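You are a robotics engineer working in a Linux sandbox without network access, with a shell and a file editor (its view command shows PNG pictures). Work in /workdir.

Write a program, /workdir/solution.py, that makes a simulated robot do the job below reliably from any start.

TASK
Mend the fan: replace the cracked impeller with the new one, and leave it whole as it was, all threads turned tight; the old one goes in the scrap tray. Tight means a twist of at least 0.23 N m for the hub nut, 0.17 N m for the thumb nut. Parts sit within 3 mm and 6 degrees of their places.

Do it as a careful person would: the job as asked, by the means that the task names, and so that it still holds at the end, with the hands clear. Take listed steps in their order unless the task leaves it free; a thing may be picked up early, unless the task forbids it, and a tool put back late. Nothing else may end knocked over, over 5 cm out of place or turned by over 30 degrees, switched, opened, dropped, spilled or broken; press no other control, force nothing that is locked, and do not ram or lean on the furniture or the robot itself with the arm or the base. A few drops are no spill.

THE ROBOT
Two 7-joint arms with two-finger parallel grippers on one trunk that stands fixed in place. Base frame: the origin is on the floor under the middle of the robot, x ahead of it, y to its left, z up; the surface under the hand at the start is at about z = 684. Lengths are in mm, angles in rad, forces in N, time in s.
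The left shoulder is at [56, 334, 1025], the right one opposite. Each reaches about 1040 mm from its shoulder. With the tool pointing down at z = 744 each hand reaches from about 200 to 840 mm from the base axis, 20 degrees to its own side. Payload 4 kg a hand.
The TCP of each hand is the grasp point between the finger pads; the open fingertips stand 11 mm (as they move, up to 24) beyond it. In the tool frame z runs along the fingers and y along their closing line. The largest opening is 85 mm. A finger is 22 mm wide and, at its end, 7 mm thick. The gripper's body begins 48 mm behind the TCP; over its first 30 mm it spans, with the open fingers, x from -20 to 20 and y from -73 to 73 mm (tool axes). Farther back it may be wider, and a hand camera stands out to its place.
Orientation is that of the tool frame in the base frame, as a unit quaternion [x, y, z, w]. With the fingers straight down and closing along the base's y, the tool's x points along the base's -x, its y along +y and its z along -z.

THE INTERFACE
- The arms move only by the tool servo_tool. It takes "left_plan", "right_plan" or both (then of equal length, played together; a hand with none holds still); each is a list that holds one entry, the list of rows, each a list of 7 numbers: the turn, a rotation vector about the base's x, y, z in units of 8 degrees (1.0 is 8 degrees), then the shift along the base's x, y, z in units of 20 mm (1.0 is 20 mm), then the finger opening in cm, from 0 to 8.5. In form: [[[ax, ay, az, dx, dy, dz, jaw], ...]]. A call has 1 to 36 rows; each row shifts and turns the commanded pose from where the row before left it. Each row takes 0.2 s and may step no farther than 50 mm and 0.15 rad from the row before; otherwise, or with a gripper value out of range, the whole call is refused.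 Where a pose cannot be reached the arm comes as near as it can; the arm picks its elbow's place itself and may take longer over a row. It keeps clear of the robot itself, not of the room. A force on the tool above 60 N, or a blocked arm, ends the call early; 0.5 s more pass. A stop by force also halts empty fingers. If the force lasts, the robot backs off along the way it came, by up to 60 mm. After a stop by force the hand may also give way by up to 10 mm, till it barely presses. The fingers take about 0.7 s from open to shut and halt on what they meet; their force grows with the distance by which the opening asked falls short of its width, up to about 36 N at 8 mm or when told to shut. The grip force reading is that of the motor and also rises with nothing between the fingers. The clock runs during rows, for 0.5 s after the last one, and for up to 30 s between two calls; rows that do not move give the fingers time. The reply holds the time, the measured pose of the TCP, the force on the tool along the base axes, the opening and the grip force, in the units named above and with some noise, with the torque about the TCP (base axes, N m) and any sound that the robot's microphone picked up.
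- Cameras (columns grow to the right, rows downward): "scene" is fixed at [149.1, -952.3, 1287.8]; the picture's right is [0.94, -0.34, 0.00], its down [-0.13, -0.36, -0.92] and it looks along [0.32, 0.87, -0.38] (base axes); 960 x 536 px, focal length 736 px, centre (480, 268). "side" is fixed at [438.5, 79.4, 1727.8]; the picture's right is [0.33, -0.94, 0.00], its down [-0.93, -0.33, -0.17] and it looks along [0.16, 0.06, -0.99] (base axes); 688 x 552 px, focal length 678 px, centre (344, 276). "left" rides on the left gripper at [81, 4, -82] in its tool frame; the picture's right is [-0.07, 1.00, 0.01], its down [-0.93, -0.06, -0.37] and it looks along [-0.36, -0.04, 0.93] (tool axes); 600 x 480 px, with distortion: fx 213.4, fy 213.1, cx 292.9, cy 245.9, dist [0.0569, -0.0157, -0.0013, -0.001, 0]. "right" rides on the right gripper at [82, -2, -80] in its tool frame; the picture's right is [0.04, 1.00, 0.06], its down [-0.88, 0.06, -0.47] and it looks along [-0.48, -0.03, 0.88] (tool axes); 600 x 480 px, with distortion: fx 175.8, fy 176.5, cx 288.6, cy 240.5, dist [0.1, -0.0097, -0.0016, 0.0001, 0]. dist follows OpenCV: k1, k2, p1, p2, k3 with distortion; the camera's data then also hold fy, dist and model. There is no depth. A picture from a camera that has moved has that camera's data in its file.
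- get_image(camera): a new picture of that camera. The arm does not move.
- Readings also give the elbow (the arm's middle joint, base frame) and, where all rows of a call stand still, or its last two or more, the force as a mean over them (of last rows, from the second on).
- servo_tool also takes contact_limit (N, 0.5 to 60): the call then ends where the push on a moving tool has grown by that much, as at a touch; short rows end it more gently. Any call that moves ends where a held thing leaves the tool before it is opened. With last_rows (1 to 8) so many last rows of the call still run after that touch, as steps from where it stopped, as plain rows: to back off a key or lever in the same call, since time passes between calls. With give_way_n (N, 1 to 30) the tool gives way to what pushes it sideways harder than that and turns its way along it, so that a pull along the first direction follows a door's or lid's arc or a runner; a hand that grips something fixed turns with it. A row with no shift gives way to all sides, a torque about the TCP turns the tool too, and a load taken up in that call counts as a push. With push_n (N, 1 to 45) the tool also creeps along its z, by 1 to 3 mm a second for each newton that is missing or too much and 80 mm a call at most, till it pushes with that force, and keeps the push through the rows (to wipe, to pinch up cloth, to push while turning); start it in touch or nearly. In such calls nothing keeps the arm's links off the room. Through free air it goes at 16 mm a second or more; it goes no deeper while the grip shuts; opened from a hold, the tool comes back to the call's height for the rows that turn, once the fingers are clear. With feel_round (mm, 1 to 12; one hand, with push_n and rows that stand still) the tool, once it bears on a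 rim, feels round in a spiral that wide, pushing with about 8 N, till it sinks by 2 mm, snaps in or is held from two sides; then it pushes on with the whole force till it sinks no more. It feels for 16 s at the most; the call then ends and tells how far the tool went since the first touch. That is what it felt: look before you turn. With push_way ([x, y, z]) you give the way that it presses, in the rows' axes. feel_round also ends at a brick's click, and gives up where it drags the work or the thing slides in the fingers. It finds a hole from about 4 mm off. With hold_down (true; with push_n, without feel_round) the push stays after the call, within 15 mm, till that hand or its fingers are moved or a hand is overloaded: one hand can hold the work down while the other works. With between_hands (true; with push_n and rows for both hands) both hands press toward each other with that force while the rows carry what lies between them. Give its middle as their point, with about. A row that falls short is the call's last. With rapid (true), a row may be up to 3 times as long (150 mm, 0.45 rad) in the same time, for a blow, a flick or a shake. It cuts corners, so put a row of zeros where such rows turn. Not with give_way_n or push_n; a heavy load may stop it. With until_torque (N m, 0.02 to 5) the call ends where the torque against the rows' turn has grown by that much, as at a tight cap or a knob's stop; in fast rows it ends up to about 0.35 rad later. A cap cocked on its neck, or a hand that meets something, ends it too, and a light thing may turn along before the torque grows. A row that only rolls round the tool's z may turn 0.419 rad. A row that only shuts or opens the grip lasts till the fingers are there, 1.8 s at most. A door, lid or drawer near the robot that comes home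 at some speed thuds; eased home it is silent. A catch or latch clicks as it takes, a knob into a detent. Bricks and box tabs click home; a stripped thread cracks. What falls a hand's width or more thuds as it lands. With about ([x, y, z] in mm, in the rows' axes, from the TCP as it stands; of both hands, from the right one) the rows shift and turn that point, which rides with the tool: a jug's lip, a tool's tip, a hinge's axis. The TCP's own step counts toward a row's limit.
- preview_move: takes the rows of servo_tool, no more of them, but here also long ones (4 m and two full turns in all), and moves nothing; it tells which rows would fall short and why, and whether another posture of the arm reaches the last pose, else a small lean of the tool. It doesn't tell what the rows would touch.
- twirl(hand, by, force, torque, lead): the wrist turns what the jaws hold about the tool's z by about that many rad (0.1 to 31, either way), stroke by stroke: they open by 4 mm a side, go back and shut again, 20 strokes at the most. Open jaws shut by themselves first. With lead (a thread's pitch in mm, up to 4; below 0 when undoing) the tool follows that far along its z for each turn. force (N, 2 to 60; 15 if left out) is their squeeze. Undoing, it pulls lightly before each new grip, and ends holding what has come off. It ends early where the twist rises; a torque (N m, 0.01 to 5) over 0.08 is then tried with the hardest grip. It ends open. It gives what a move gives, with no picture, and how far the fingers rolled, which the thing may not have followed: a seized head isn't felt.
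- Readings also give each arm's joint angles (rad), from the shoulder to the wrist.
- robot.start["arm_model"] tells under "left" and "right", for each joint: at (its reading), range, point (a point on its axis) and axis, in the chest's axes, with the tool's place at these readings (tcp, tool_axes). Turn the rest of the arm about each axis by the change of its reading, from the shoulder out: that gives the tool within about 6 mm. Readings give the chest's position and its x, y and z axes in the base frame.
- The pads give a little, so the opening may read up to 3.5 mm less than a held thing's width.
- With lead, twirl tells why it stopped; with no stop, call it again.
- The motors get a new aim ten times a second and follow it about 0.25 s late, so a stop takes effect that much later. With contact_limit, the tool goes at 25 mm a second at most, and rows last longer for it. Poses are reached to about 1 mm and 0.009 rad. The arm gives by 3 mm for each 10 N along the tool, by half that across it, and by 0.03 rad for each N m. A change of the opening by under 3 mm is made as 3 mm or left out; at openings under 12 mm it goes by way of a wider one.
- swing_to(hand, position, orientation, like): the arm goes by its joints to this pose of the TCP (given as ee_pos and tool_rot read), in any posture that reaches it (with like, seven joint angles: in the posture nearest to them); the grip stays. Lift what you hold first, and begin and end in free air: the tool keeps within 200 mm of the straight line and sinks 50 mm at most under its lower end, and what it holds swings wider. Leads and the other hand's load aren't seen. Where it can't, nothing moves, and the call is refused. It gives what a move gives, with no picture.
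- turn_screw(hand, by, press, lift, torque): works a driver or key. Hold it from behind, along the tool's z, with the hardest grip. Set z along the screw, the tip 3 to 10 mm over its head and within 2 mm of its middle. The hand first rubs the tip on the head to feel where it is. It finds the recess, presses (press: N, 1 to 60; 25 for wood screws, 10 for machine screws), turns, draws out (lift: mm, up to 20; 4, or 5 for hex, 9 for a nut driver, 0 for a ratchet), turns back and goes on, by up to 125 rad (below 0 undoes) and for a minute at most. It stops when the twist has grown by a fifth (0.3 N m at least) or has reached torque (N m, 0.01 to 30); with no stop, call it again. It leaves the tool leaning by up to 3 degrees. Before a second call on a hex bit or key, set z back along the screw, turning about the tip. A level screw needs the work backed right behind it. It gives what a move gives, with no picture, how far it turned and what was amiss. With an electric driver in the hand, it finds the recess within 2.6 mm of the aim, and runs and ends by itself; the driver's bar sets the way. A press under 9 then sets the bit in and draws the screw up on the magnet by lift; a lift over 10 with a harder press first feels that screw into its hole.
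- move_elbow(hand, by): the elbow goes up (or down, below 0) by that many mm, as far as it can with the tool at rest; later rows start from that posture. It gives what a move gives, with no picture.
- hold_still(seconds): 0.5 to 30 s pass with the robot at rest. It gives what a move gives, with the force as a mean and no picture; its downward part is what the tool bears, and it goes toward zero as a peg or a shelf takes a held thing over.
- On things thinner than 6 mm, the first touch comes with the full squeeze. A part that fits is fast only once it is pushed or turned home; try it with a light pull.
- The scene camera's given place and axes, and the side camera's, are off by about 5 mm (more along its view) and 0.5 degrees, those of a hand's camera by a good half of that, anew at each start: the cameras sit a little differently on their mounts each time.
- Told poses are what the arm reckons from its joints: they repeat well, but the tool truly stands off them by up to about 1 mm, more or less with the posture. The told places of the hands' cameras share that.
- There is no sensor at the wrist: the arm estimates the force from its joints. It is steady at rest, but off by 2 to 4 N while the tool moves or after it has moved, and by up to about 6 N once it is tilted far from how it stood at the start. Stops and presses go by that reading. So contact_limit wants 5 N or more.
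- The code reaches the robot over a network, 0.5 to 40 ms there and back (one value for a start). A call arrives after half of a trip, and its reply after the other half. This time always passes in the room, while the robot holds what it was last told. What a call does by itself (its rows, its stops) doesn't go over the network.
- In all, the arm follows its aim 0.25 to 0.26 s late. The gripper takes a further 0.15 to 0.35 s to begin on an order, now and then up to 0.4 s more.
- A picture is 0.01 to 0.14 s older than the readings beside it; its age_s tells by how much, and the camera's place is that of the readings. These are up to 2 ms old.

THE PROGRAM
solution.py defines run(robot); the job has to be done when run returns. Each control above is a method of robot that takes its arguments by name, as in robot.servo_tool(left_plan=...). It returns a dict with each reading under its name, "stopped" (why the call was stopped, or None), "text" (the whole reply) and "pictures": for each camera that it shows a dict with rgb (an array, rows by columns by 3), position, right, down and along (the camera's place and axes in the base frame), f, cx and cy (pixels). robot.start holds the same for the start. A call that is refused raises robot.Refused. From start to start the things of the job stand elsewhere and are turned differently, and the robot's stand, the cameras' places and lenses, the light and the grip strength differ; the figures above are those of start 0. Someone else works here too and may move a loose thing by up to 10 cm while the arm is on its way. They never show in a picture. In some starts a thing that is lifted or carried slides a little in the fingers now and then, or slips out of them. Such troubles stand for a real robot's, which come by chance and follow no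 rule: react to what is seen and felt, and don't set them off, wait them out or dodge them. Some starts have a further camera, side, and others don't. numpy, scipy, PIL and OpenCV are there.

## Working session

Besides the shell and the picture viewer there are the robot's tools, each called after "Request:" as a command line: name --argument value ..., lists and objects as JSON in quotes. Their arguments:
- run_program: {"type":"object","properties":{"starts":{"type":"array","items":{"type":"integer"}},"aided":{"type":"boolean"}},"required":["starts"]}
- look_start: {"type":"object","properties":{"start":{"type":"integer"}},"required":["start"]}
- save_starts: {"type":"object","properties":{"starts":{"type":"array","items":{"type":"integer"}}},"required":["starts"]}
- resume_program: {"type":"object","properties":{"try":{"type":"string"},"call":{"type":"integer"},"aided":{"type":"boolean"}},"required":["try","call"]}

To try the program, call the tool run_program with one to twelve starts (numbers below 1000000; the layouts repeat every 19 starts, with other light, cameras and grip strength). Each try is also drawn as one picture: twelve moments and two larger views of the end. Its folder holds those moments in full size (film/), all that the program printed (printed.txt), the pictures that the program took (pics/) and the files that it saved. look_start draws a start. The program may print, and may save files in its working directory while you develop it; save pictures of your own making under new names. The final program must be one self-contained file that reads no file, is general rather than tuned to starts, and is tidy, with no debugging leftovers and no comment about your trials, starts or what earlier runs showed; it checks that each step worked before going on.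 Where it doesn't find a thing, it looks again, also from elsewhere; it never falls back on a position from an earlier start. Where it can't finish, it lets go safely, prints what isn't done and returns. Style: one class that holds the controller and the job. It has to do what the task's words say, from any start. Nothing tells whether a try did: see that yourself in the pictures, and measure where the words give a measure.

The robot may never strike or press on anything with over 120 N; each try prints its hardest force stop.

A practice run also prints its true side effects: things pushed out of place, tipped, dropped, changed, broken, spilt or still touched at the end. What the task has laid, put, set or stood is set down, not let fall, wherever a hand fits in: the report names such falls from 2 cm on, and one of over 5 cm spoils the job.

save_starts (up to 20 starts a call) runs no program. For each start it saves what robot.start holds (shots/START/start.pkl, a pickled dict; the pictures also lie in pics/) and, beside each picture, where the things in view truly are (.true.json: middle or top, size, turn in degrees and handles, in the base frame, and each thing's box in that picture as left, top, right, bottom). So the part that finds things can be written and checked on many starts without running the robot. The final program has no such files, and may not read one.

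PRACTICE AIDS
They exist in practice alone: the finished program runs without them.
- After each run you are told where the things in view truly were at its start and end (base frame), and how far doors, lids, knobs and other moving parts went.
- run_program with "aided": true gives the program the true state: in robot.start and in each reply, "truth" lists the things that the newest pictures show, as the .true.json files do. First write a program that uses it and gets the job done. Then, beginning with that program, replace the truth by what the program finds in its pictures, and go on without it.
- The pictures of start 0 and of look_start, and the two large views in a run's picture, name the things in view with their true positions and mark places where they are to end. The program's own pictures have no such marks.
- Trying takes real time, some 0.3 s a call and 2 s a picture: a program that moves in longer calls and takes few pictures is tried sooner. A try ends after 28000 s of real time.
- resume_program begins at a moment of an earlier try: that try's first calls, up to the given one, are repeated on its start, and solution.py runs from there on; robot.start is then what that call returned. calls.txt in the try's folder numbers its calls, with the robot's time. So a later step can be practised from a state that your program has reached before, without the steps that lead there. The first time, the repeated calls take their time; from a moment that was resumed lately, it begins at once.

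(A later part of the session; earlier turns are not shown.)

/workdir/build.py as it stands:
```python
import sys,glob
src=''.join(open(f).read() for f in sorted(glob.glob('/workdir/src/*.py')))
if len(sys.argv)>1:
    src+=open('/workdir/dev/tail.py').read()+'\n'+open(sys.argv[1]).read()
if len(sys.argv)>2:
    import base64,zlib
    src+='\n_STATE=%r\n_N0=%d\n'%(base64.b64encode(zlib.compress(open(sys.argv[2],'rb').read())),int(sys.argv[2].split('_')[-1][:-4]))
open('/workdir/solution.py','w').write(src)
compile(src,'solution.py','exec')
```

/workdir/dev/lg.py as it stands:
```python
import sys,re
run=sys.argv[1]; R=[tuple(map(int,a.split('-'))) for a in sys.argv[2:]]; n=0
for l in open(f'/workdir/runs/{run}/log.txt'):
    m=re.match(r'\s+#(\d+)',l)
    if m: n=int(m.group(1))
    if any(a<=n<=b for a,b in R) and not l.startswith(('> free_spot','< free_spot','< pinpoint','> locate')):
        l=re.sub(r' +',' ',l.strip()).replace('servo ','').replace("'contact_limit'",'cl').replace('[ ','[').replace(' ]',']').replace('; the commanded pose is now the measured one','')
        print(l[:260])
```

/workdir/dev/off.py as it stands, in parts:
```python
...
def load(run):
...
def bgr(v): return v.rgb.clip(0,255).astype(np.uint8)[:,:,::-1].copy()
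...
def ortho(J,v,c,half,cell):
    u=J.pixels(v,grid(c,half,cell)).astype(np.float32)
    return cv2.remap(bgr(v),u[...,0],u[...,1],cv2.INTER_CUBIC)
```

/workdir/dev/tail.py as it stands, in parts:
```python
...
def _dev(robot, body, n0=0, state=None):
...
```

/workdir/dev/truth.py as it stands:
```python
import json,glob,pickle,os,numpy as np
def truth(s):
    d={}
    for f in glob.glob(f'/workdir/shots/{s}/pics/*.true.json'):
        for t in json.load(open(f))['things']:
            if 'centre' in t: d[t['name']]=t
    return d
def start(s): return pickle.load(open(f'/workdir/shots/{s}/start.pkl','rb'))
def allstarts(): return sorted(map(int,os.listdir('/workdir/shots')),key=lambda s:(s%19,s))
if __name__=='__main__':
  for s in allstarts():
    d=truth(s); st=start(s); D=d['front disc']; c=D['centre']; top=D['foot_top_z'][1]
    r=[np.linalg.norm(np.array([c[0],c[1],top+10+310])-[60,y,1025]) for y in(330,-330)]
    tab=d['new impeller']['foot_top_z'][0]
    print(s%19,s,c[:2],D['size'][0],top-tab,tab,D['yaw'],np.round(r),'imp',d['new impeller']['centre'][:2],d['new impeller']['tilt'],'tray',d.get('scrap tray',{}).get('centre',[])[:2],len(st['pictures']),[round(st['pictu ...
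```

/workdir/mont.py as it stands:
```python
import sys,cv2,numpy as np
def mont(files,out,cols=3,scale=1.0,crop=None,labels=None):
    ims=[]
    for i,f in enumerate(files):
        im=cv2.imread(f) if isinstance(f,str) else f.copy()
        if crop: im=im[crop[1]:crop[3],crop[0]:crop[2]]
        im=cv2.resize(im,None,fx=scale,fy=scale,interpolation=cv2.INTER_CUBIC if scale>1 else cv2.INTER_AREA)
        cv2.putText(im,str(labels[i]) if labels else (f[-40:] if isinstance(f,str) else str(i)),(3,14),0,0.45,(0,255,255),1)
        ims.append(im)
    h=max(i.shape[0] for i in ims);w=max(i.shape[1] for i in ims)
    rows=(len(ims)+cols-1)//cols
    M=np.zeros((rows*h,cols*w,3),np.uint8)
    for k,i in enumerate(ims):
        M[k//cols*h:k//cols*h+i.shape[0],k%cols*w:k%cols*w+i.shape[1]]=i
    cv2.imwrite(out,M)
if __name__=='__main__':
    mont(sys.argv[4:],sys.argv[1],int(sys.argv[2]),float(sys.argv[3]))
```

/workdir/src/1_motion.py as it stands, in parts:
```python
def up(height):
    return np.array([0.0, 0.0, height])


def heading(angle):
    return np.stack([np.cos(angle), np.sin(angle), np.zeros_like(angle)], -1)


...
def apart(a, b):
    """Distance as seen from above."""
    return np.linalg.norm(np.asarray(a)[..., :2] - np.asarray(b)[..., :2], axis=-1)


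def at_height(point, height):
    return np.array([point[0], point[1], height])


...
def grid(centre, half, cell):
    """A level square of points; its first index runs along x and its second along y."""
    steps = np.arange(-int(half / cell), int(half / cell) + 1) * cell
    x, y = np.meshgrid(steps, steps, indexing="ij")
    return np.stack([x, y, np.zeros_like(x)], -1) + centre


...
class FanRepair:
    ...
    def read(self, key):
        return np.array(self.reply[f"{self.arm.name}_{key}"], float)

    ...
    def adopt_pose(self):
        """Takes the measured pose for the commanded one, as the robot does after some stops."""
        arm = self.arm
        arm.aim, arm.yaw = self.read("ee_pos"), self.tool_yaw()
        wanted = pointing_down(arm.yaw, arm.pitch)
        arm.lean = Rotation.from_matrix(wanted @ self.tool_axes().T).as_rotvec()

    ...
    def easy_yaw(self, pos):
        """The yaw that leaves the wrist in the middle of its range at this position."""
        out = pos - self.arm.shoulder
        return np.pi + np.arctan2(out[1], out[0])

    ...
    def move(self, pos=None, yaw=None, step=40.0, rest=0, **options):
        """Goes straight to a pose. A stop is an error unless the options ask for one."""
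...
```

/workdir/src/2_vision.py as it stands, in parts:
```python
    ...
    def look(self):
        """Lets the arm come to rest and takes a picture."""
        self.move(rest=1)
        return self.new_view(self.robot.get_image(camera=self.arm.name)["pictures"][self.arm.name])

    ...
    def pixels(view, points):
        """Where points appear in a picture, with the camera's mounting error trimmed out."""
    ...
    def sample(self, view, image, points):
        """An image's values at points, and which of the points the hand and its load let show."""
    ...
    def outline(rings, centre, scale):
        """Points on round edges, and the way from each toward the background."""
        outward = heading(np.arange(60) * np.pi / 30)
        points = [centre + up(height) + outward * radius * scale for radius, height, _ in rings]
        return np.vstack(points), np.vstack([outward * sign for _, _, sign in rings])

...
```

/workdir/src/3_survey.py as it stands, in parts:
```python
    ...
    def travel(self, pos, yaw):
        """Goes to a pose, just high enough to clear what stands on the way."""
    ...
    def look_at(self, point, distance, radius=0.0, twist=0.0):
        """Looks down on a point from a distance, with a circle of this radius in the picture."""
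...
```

View /workdir/v/a.png

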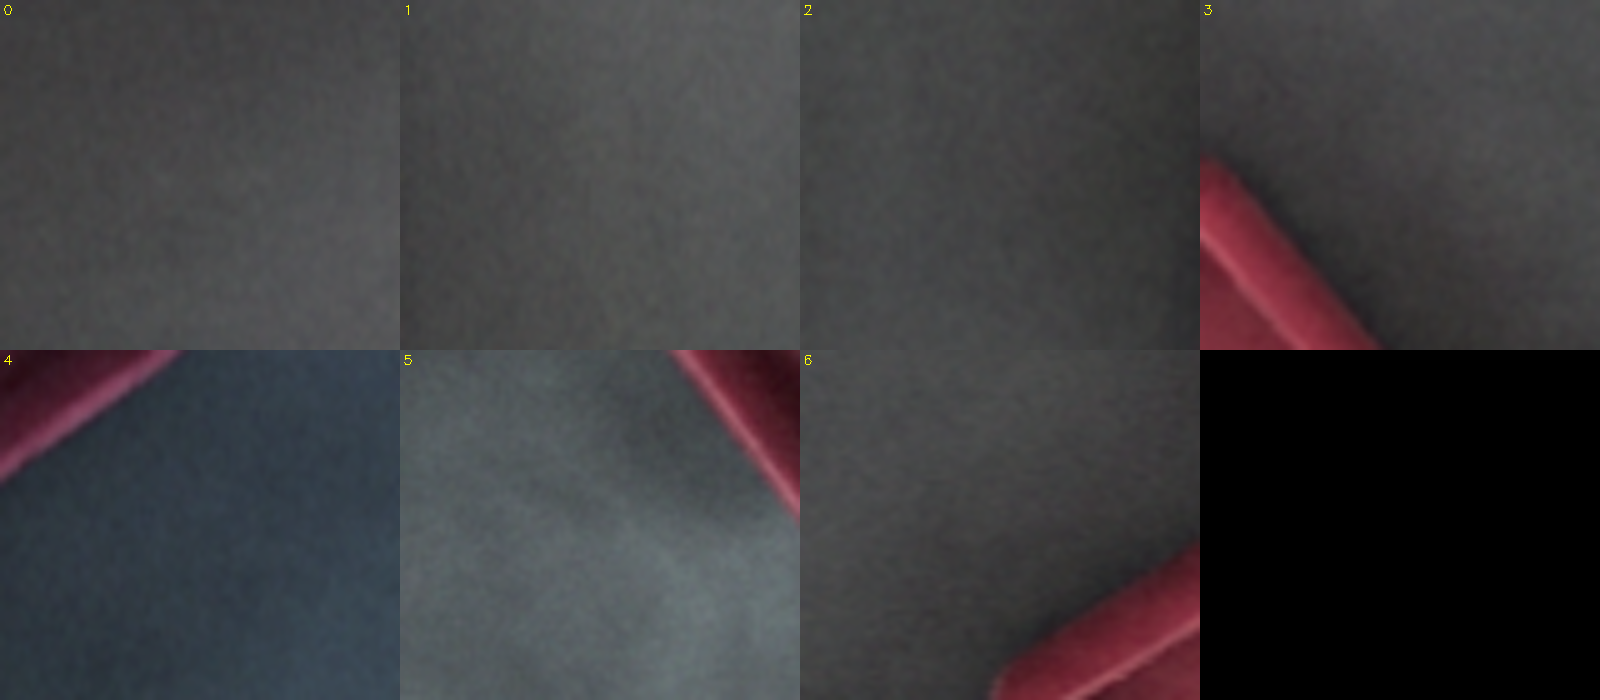

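```bash
cd /workdir && cat > dev/x_slip.py <<'E'
def run(robot):
    def body(J):
        J.arm=J.worker; J.arm.jaw=19.8; J.adopt_pose(); J.arm.lean=np.zeros(3)
        J.move()
        J.move(at_height(J.arm.aim,958.1))
        s=np.array([524.,236,958.1])
        J.move(s,J.easy_yaw(s),rapid=False)
        for k in range(3):
            J.move(); t=max([x for x in J.reply['truth'] if x['name']=='thumb nut'],key=lambda x:x['centre'][1]); print(t)
        p=np.array(t['centre'])
        for tw in (0,-1.6,1.6): J.look_at(p,135,0,tw)
        for way in range(4):
            y=J.easy_yaw(p)+(way-1.5)*1.57
            J.travel(p+up(120),y)
            J.travel(p+up(40 if way in(1,2) else 110)+40*heading(y+np.pi),y); J.look()
    _dev(robot, body, 140,_STATE)
E
python3 build.py dev/x_slip.py runs/016_start49/state_109.pkl
```

```text
(no output)
```

Request:
resume_program --try "016_start49" --call 140 --aided true

```text
start 49: the program ran to its end; ended at 371 s after 31 calls; force stops 0; side effects: fan nut was dropped, not set down; picture: runs/020_start49/film.png
truly, at the start (base frame, mm): new impeller middle [456.0, -267.0, 818.0], turned -45.0 degrees; finger guard middle [572.0, 52.0, 896.0], turned -93.0 degrees; hub nut middle [572.0, 52.0, 887.0], turned -93.0 degrees; thumb nut middle [576.0, 121.0, 887.0], turned -93.0 degrees; thumb nut middle [567.0, -17.0, 887.0], turned -93.0 degrees; front disc middle [572.0, 52.0, 903.0], turned -93.0 degrees; cracked impeller middle [573.0, 52.0, 865.0], turned -93.0 degrees; scrap tray top [664.0, 237.0, 808.0], turned -16.0 degrees; scrap tray middle [664.0, 237.0, 820.0], turned -16.0 degrees
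truly, at the end (base frame, mm): new impeller middle [456.0, -267.0, 818.0], turned -45.0 degrees; finger guard middle [572.0, 52.0, 896.0], turned -93.0 degrees; hub nut middle [572.0, 52.0, 887.0], turned -93.0 degrees; thumb nut middle [463.0, 261.0, 812.0], turned 76.0 degrees; thumb nut middle [528.0, -131.0, 812.0], turned 51.0 degrees; front disc middle [361.0, 119.0, 849.0], turned -122.0 degrees; cracked impeller middle [573.0, 52.0, 865.0], turned -93.0 degrees; scrap tray top [664.0, 237.0, 808.0], turned -16.0 degrees; scrap tray middle [664.0, 237.0, 820.0], turned -16.0 degrees
{'name': 'thumb nut', 'centre': [524.0, 237.0, 938.0], 'size': [22.0, 22.0, 16.0], 'yaw': 72.0, 'tilt': 0, 'foot_top_z': [930.0, 945.0]}
{'name': 'thumb nut', 'centre': [524.0, 237.0, 937.0], 'size': [22.0, 22.0, 16.0], 'yaw': 72.0, 'tilt': 0, 'foot_top_z': [930.0, 945.0]}
{'name': 'thumb nut', 'centre': [524.0, 237.0, 938.0], 'size': [22.0, 22.0, 16.0], 'yaw': 72.0, 'tilt': 0, 'foot_top_z': [930.0, 945.0]}
```

```bash
cd /workdir; cat > /tmp/a.py <<'E'
exec(open('/workdir/dev/off.py').read())
J,V=load('020_start49')
ims=[]
for n,v in V.items():
    t=max([x for x in v.d['truth'] if x['name']=='thumb nut'],key=lambda x:x['centre'][1])
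    p=J.pixels(v,np.array(t['centre']))
    ims.append(cv2.resize(cv2.getRectSubPix(bgr(v),(80,70),tuple(map(float,p))),None,fx=5,fy=5,interpolation=cv2.INTER_CUBIC))
mont(ims,'/workdir/v/a.png',4)
E
python3 /tmp/a.py
```

```text
(no output)
```

View /workdir/v/a.png

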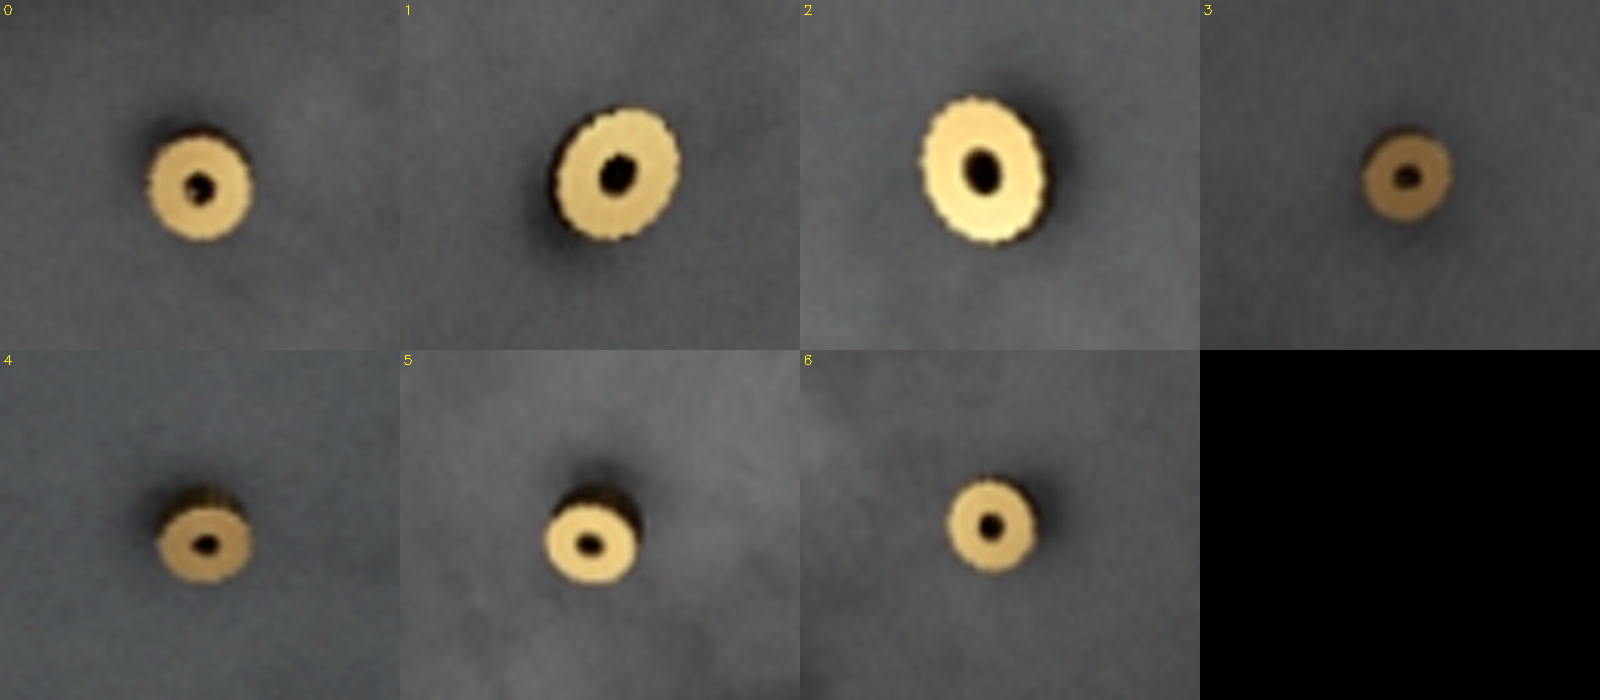

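```bash
cd /workdir; python3 dev/lg.py 019_start49 141-145 | cut -c1-200; cat > /tmp/a.py <<'E'
exec(open('/workdir/dev/off.py').read())
J,V=load('019_start49')
ims=[]
for n,v in V.items():
    p=J.pixels(v,np.array([553.,405,815])); print(p)
    if 0<p[0]<600 and 0<p[1]<480: ims.append(cv2.resize(cv2.getRectSubPix(bgr(v),(50,44),tuple(map(float,p))),None,fx=8,fy=8,interpolation=cv2.INTER_CUBIC))
f=cv2.imread('/workdir/runs/018_start49/film.png'); print(f.shape)
mont(ims,'/workdir/v/a.png',4)
E
python3 /tmp/a.py; ls runs/018_start49/film runs/018_start49/pics
```

```text
#141 325s l [574.2 121.1 926.2] yaw -24.6 F [1.8 -0.8 -0.6] Mz -0.03 w 22.8 22.7 j7 -2.452
#142 326s l [574.3 120.7 958.2] yaw -24.6 F [1. 0.1 -0.5] Mz -0.02 w 22.8 23.0 j7 -2.485
#143 331s l [523.9 236.9 957.5] yaw 168.5 F [1.9 -1.4 -0.7] Mz -0.03 w 22.8 22.3 j7 0.351 {'rapid': False}
#144 333s l [492.1 245.1 873.3] yaw 168.6 F [0.5 -1.8 0.6] Mz -0.04 w 22.8 22.7 j7 0.445
#145 334s l [491.7 245.1 869.7] yaw 168.7 F [0.5 -1.7 -0.3] Mz 0.05 w 22.8 22.8 j7 0.449
[ 26.2  184.51]
[361.08 344.77]
[ 154.45 -922.66]
[451.23 301.86]
[209.98 371.73]
[26.26 74.89]
[480.87 -28.59]
(1000, 1280, 3)
runs/018_start49/film:
00_0s.png
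01_27s.png
02_50s.png
03_68s.png
04_91s.png
05_108s.png
06_128s.png
07_156s.png
08_200s.png
09_240s.png
10_281s.png
11_334s.pngls: cannot access 'runs/018_start49/pics': No such file or directory
```

View /workdir/v/a.png

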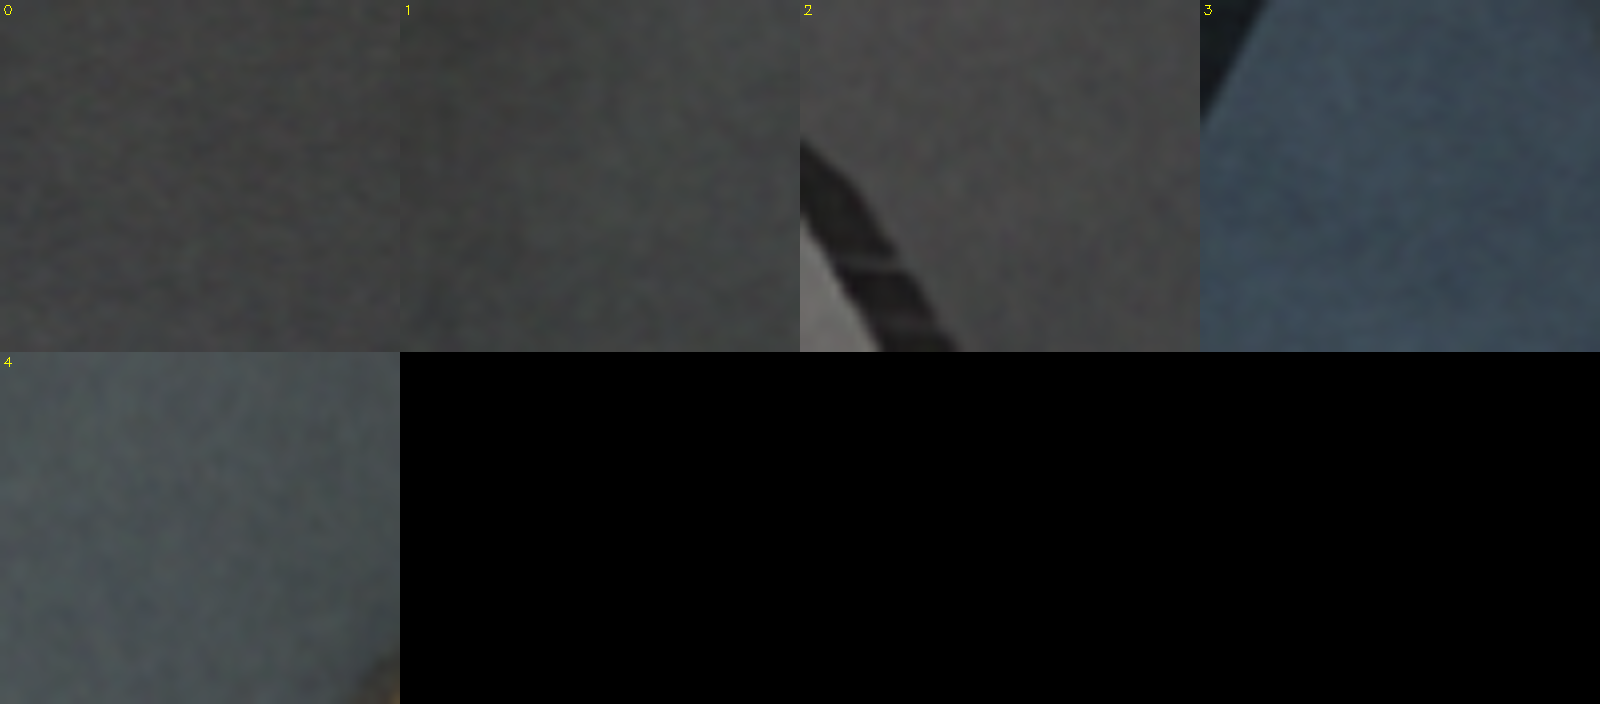

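```bash
cd /workdir && cat > /tmp/a.py <<'E'
exec(open('/workdir/dev/off.py').read())
J,V=load('019_start49')
ims=[]
for n,v in V.items():
    ts=[x for x in v.d['truth'] if x['name']=='thumb nut' and x['centre'][1]>0]
    print(n,[(t['centre'],t['tilt'],t['yaw']) for t in ts])
    for t in ts:
        p=J.pixels(v,np.array(t['centre']))
        ims.append(cv2.resize(cv2.getRectSubPix(bgr(v),(66,58),tuple(map(float,p))),None,fx=6,fy=6,interpolation=cv2.INTER_CUBIC))
if ims: mont(ims,'/workdir/v/a.png',4)
E
python3 /tmp/a.py
```

```text
147 [([499.0, 266.0, 815.0], 53, 77.0)]
152 [([505.0, 280.0, 815.0], 53, 77.0)]
157 [([514.0, 304.0, 815.0], 53, 77.0)]
165 [([527.0, 337.0, 815.0], 53, 77.0)]
173 [([536.0, 360.0, 815.0], 53, 77.0)]
181 [([545.0, 385.0, 815.0], 53, 77.0)]
189 [([553.0, 405.0, 815.0], 53, 77.0)]
```

View /workdir/v/a.png

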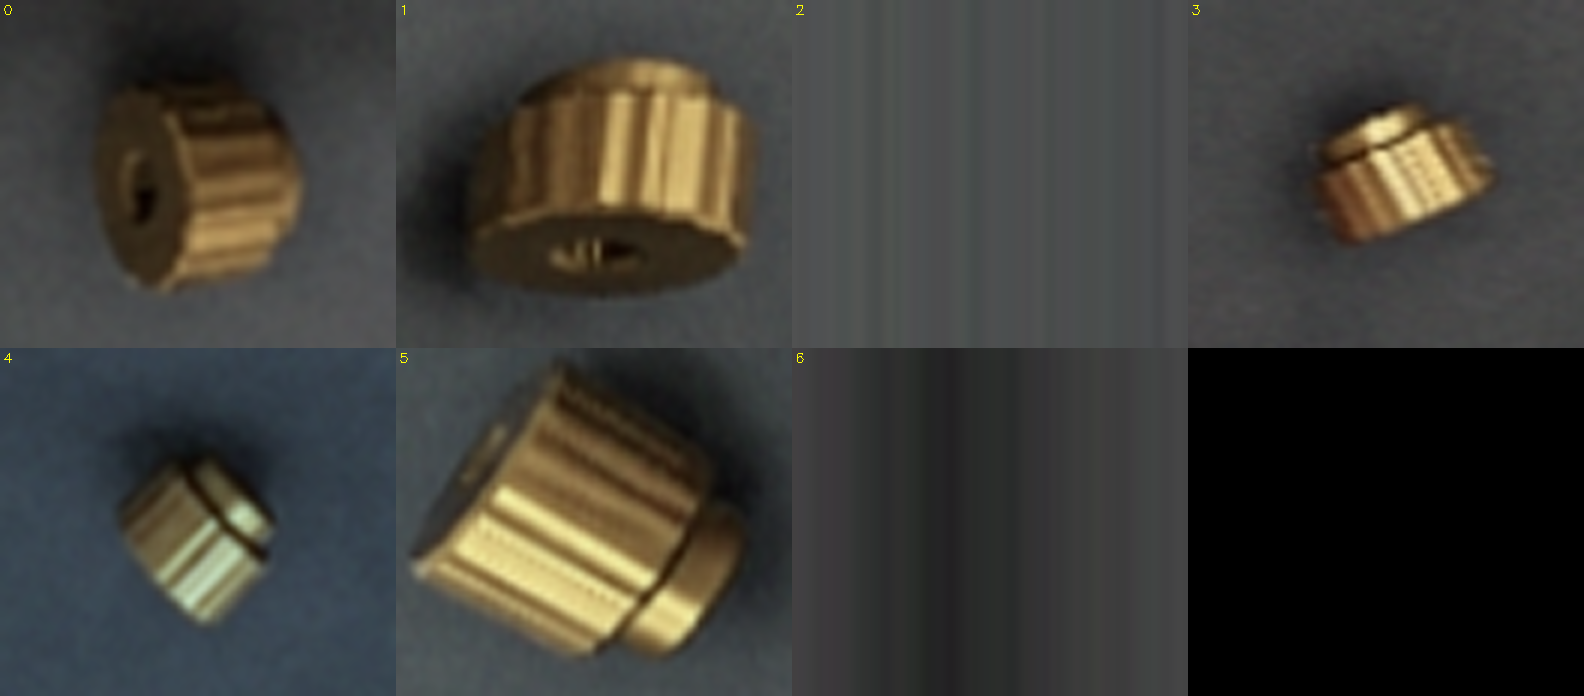

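```bash
cd /workdir
cat > /tmp/a.py <<'E'
exec(open('/workdir/dev/off.py').read())
ims=[]
for r in sorted(glob.glob('/workdir/runs/016_*')):
    J,V=load(r.split('/')[-1]); g=[];dk=[]
    h=max(('left','right'),key=lambda h:sum(v.arm.name==h for v in V.values()))
    vs=[v for v in V.values() if v.arm.name==h]
    for v in vs:
        a=v.lens['rgb'].astype(np.float32); g.append((a.sum((0,1))/v.rgb.sum((0,1)))); dk.append(v.dark)
    g=np.array(g)
    fan=np.array(__import__('re').search(r'fan \[(.*?)\] trim',open(r+'/log.txt').read()).group(1).split(),float)
    v=vs[9]
    t=min([t for t in v.d['truth'] if t['name']=='thumb nut'],key=lambda t:apart(t['centre'],v.eye))
    c=np.array([*t['centre'][:2],t['foot_top_z'][1]])
    hsv=cv2.cvtColor(v.rgb/255,cv2.COLOR_RGB2HSV)
    pts=J.outline([(7,0,1)],c,1)[0]
    nut=[np.median(J.sample(v,hsv[...,k],pts)[0]) for k in range(3)]
    v=vs[11]; hsv=cv2.cvtColor(cv2.GaussianBlur(v.rgb,(0,0),1)/255,cv2.COLOR_RGB2HSV)
    P=grid(fan+up(15),125,2.); q=np.array([J.sample(v,hsv[...,k],P)[0] for k in range(3)]); m=(q[1]>.2)&(q[0]<60)&(q[0]>12)&(q[2]>.25)
    print(r[-8:],g.mean(0),np.ptp(g,axis=0),'dark',np.percentile(dk,[0,50,100]),'nut',np.array(nut),'board',np.median(q[:,m],1))
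    ims.append(ortho(J,v,fan+up(15*J.tall),200,1.))
mont(ims[:8],'/workdir/v/a.png',4)
E
python3 /tmp/a.py
```

```text
_start26 [1.02 1.03 0.95] [0.01 0.01 0.01] dark [51. 59. 71.] nut [37.45  0.7   0.38] board [43.2   0.46  0.33]
_start29 [1.   1.01 0.99] [0.01 0.   0.01] dark [ 65.  78. 102.] nut [44.52  0.8   0.62] board [38.08  0.38  0.41]
_start32 [1.04 1.   0.96] [0.02 0.01 0.03] dark [54. 67. 78.] nut [44.62  0.83  0.46] board [41.25  0.45  0.48]
_start38 [0.96 1.04 1.  ] [0.02 0.   0.02] dark [59. 67. 86.] nut [38.24  0.64  0.58] board [41.41  0.35  0.6 ]
_start39 [1.05 1.   0.95] [0.02 0.01 0.02] dark [ 69.  89. 116.] nut [48.27  0.71  0.71] board [33.91  0.39  0.39]
_start41 [1.02 0.98 1.  ] [0.01 0.01 0.01] dark [ 85. 103. 130.] nut [42.34  0.61  0.54] board [44.78  0.37  0.61]
_start42 [0.98 0.99 1.03] [0.01 0.   0.01] dark [64. 76. 97.] nut [42.29  0.55  0.78] board [31.04  0.34  0.38]
_start47 [0.99 1.02 0.98] [0.03 0.   0.02] dark [46. 61. 75.] nut [0. 0. 0.] board [27.61  0.32  0.46]
_start49 [1.02 0.95 1.03] [0.17 0.02 0.14] dark [51. 69. 90.] nut [35.87  0.53  0.65] board [28.16  0.33  0.43]
_start50 [0.98 1.01 1.  ] [0.01 0.   0.02] dark [ 74.  90. 114.] nut [41.61  0.63  0.61] board [28.85  0.46  0.45]
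_start53 [0.96 0.99 1.05] [0.03 0.01 0.03] dark [ 68.   95.5 112. ] nut [48.3   0.59  0.71] board [nan nan nan]
_start54 [1.01 0.98 1.  ] [0.01 0.01 0.01] dark [ 72.  92. 122.] nut [37.52  0.55  0.65] board [17.98  0.21  0.58]
numpy/_core/fromnumeric.py:3860: RuntimeWarning: Mean of empty slice.
  return _methods._mean(a, axis=axis, dtype=dtype,
numpy/_core/_methods.py:136: RuntimeWarning: invalid value encountered in divide
  ret = um.true_divide(
```

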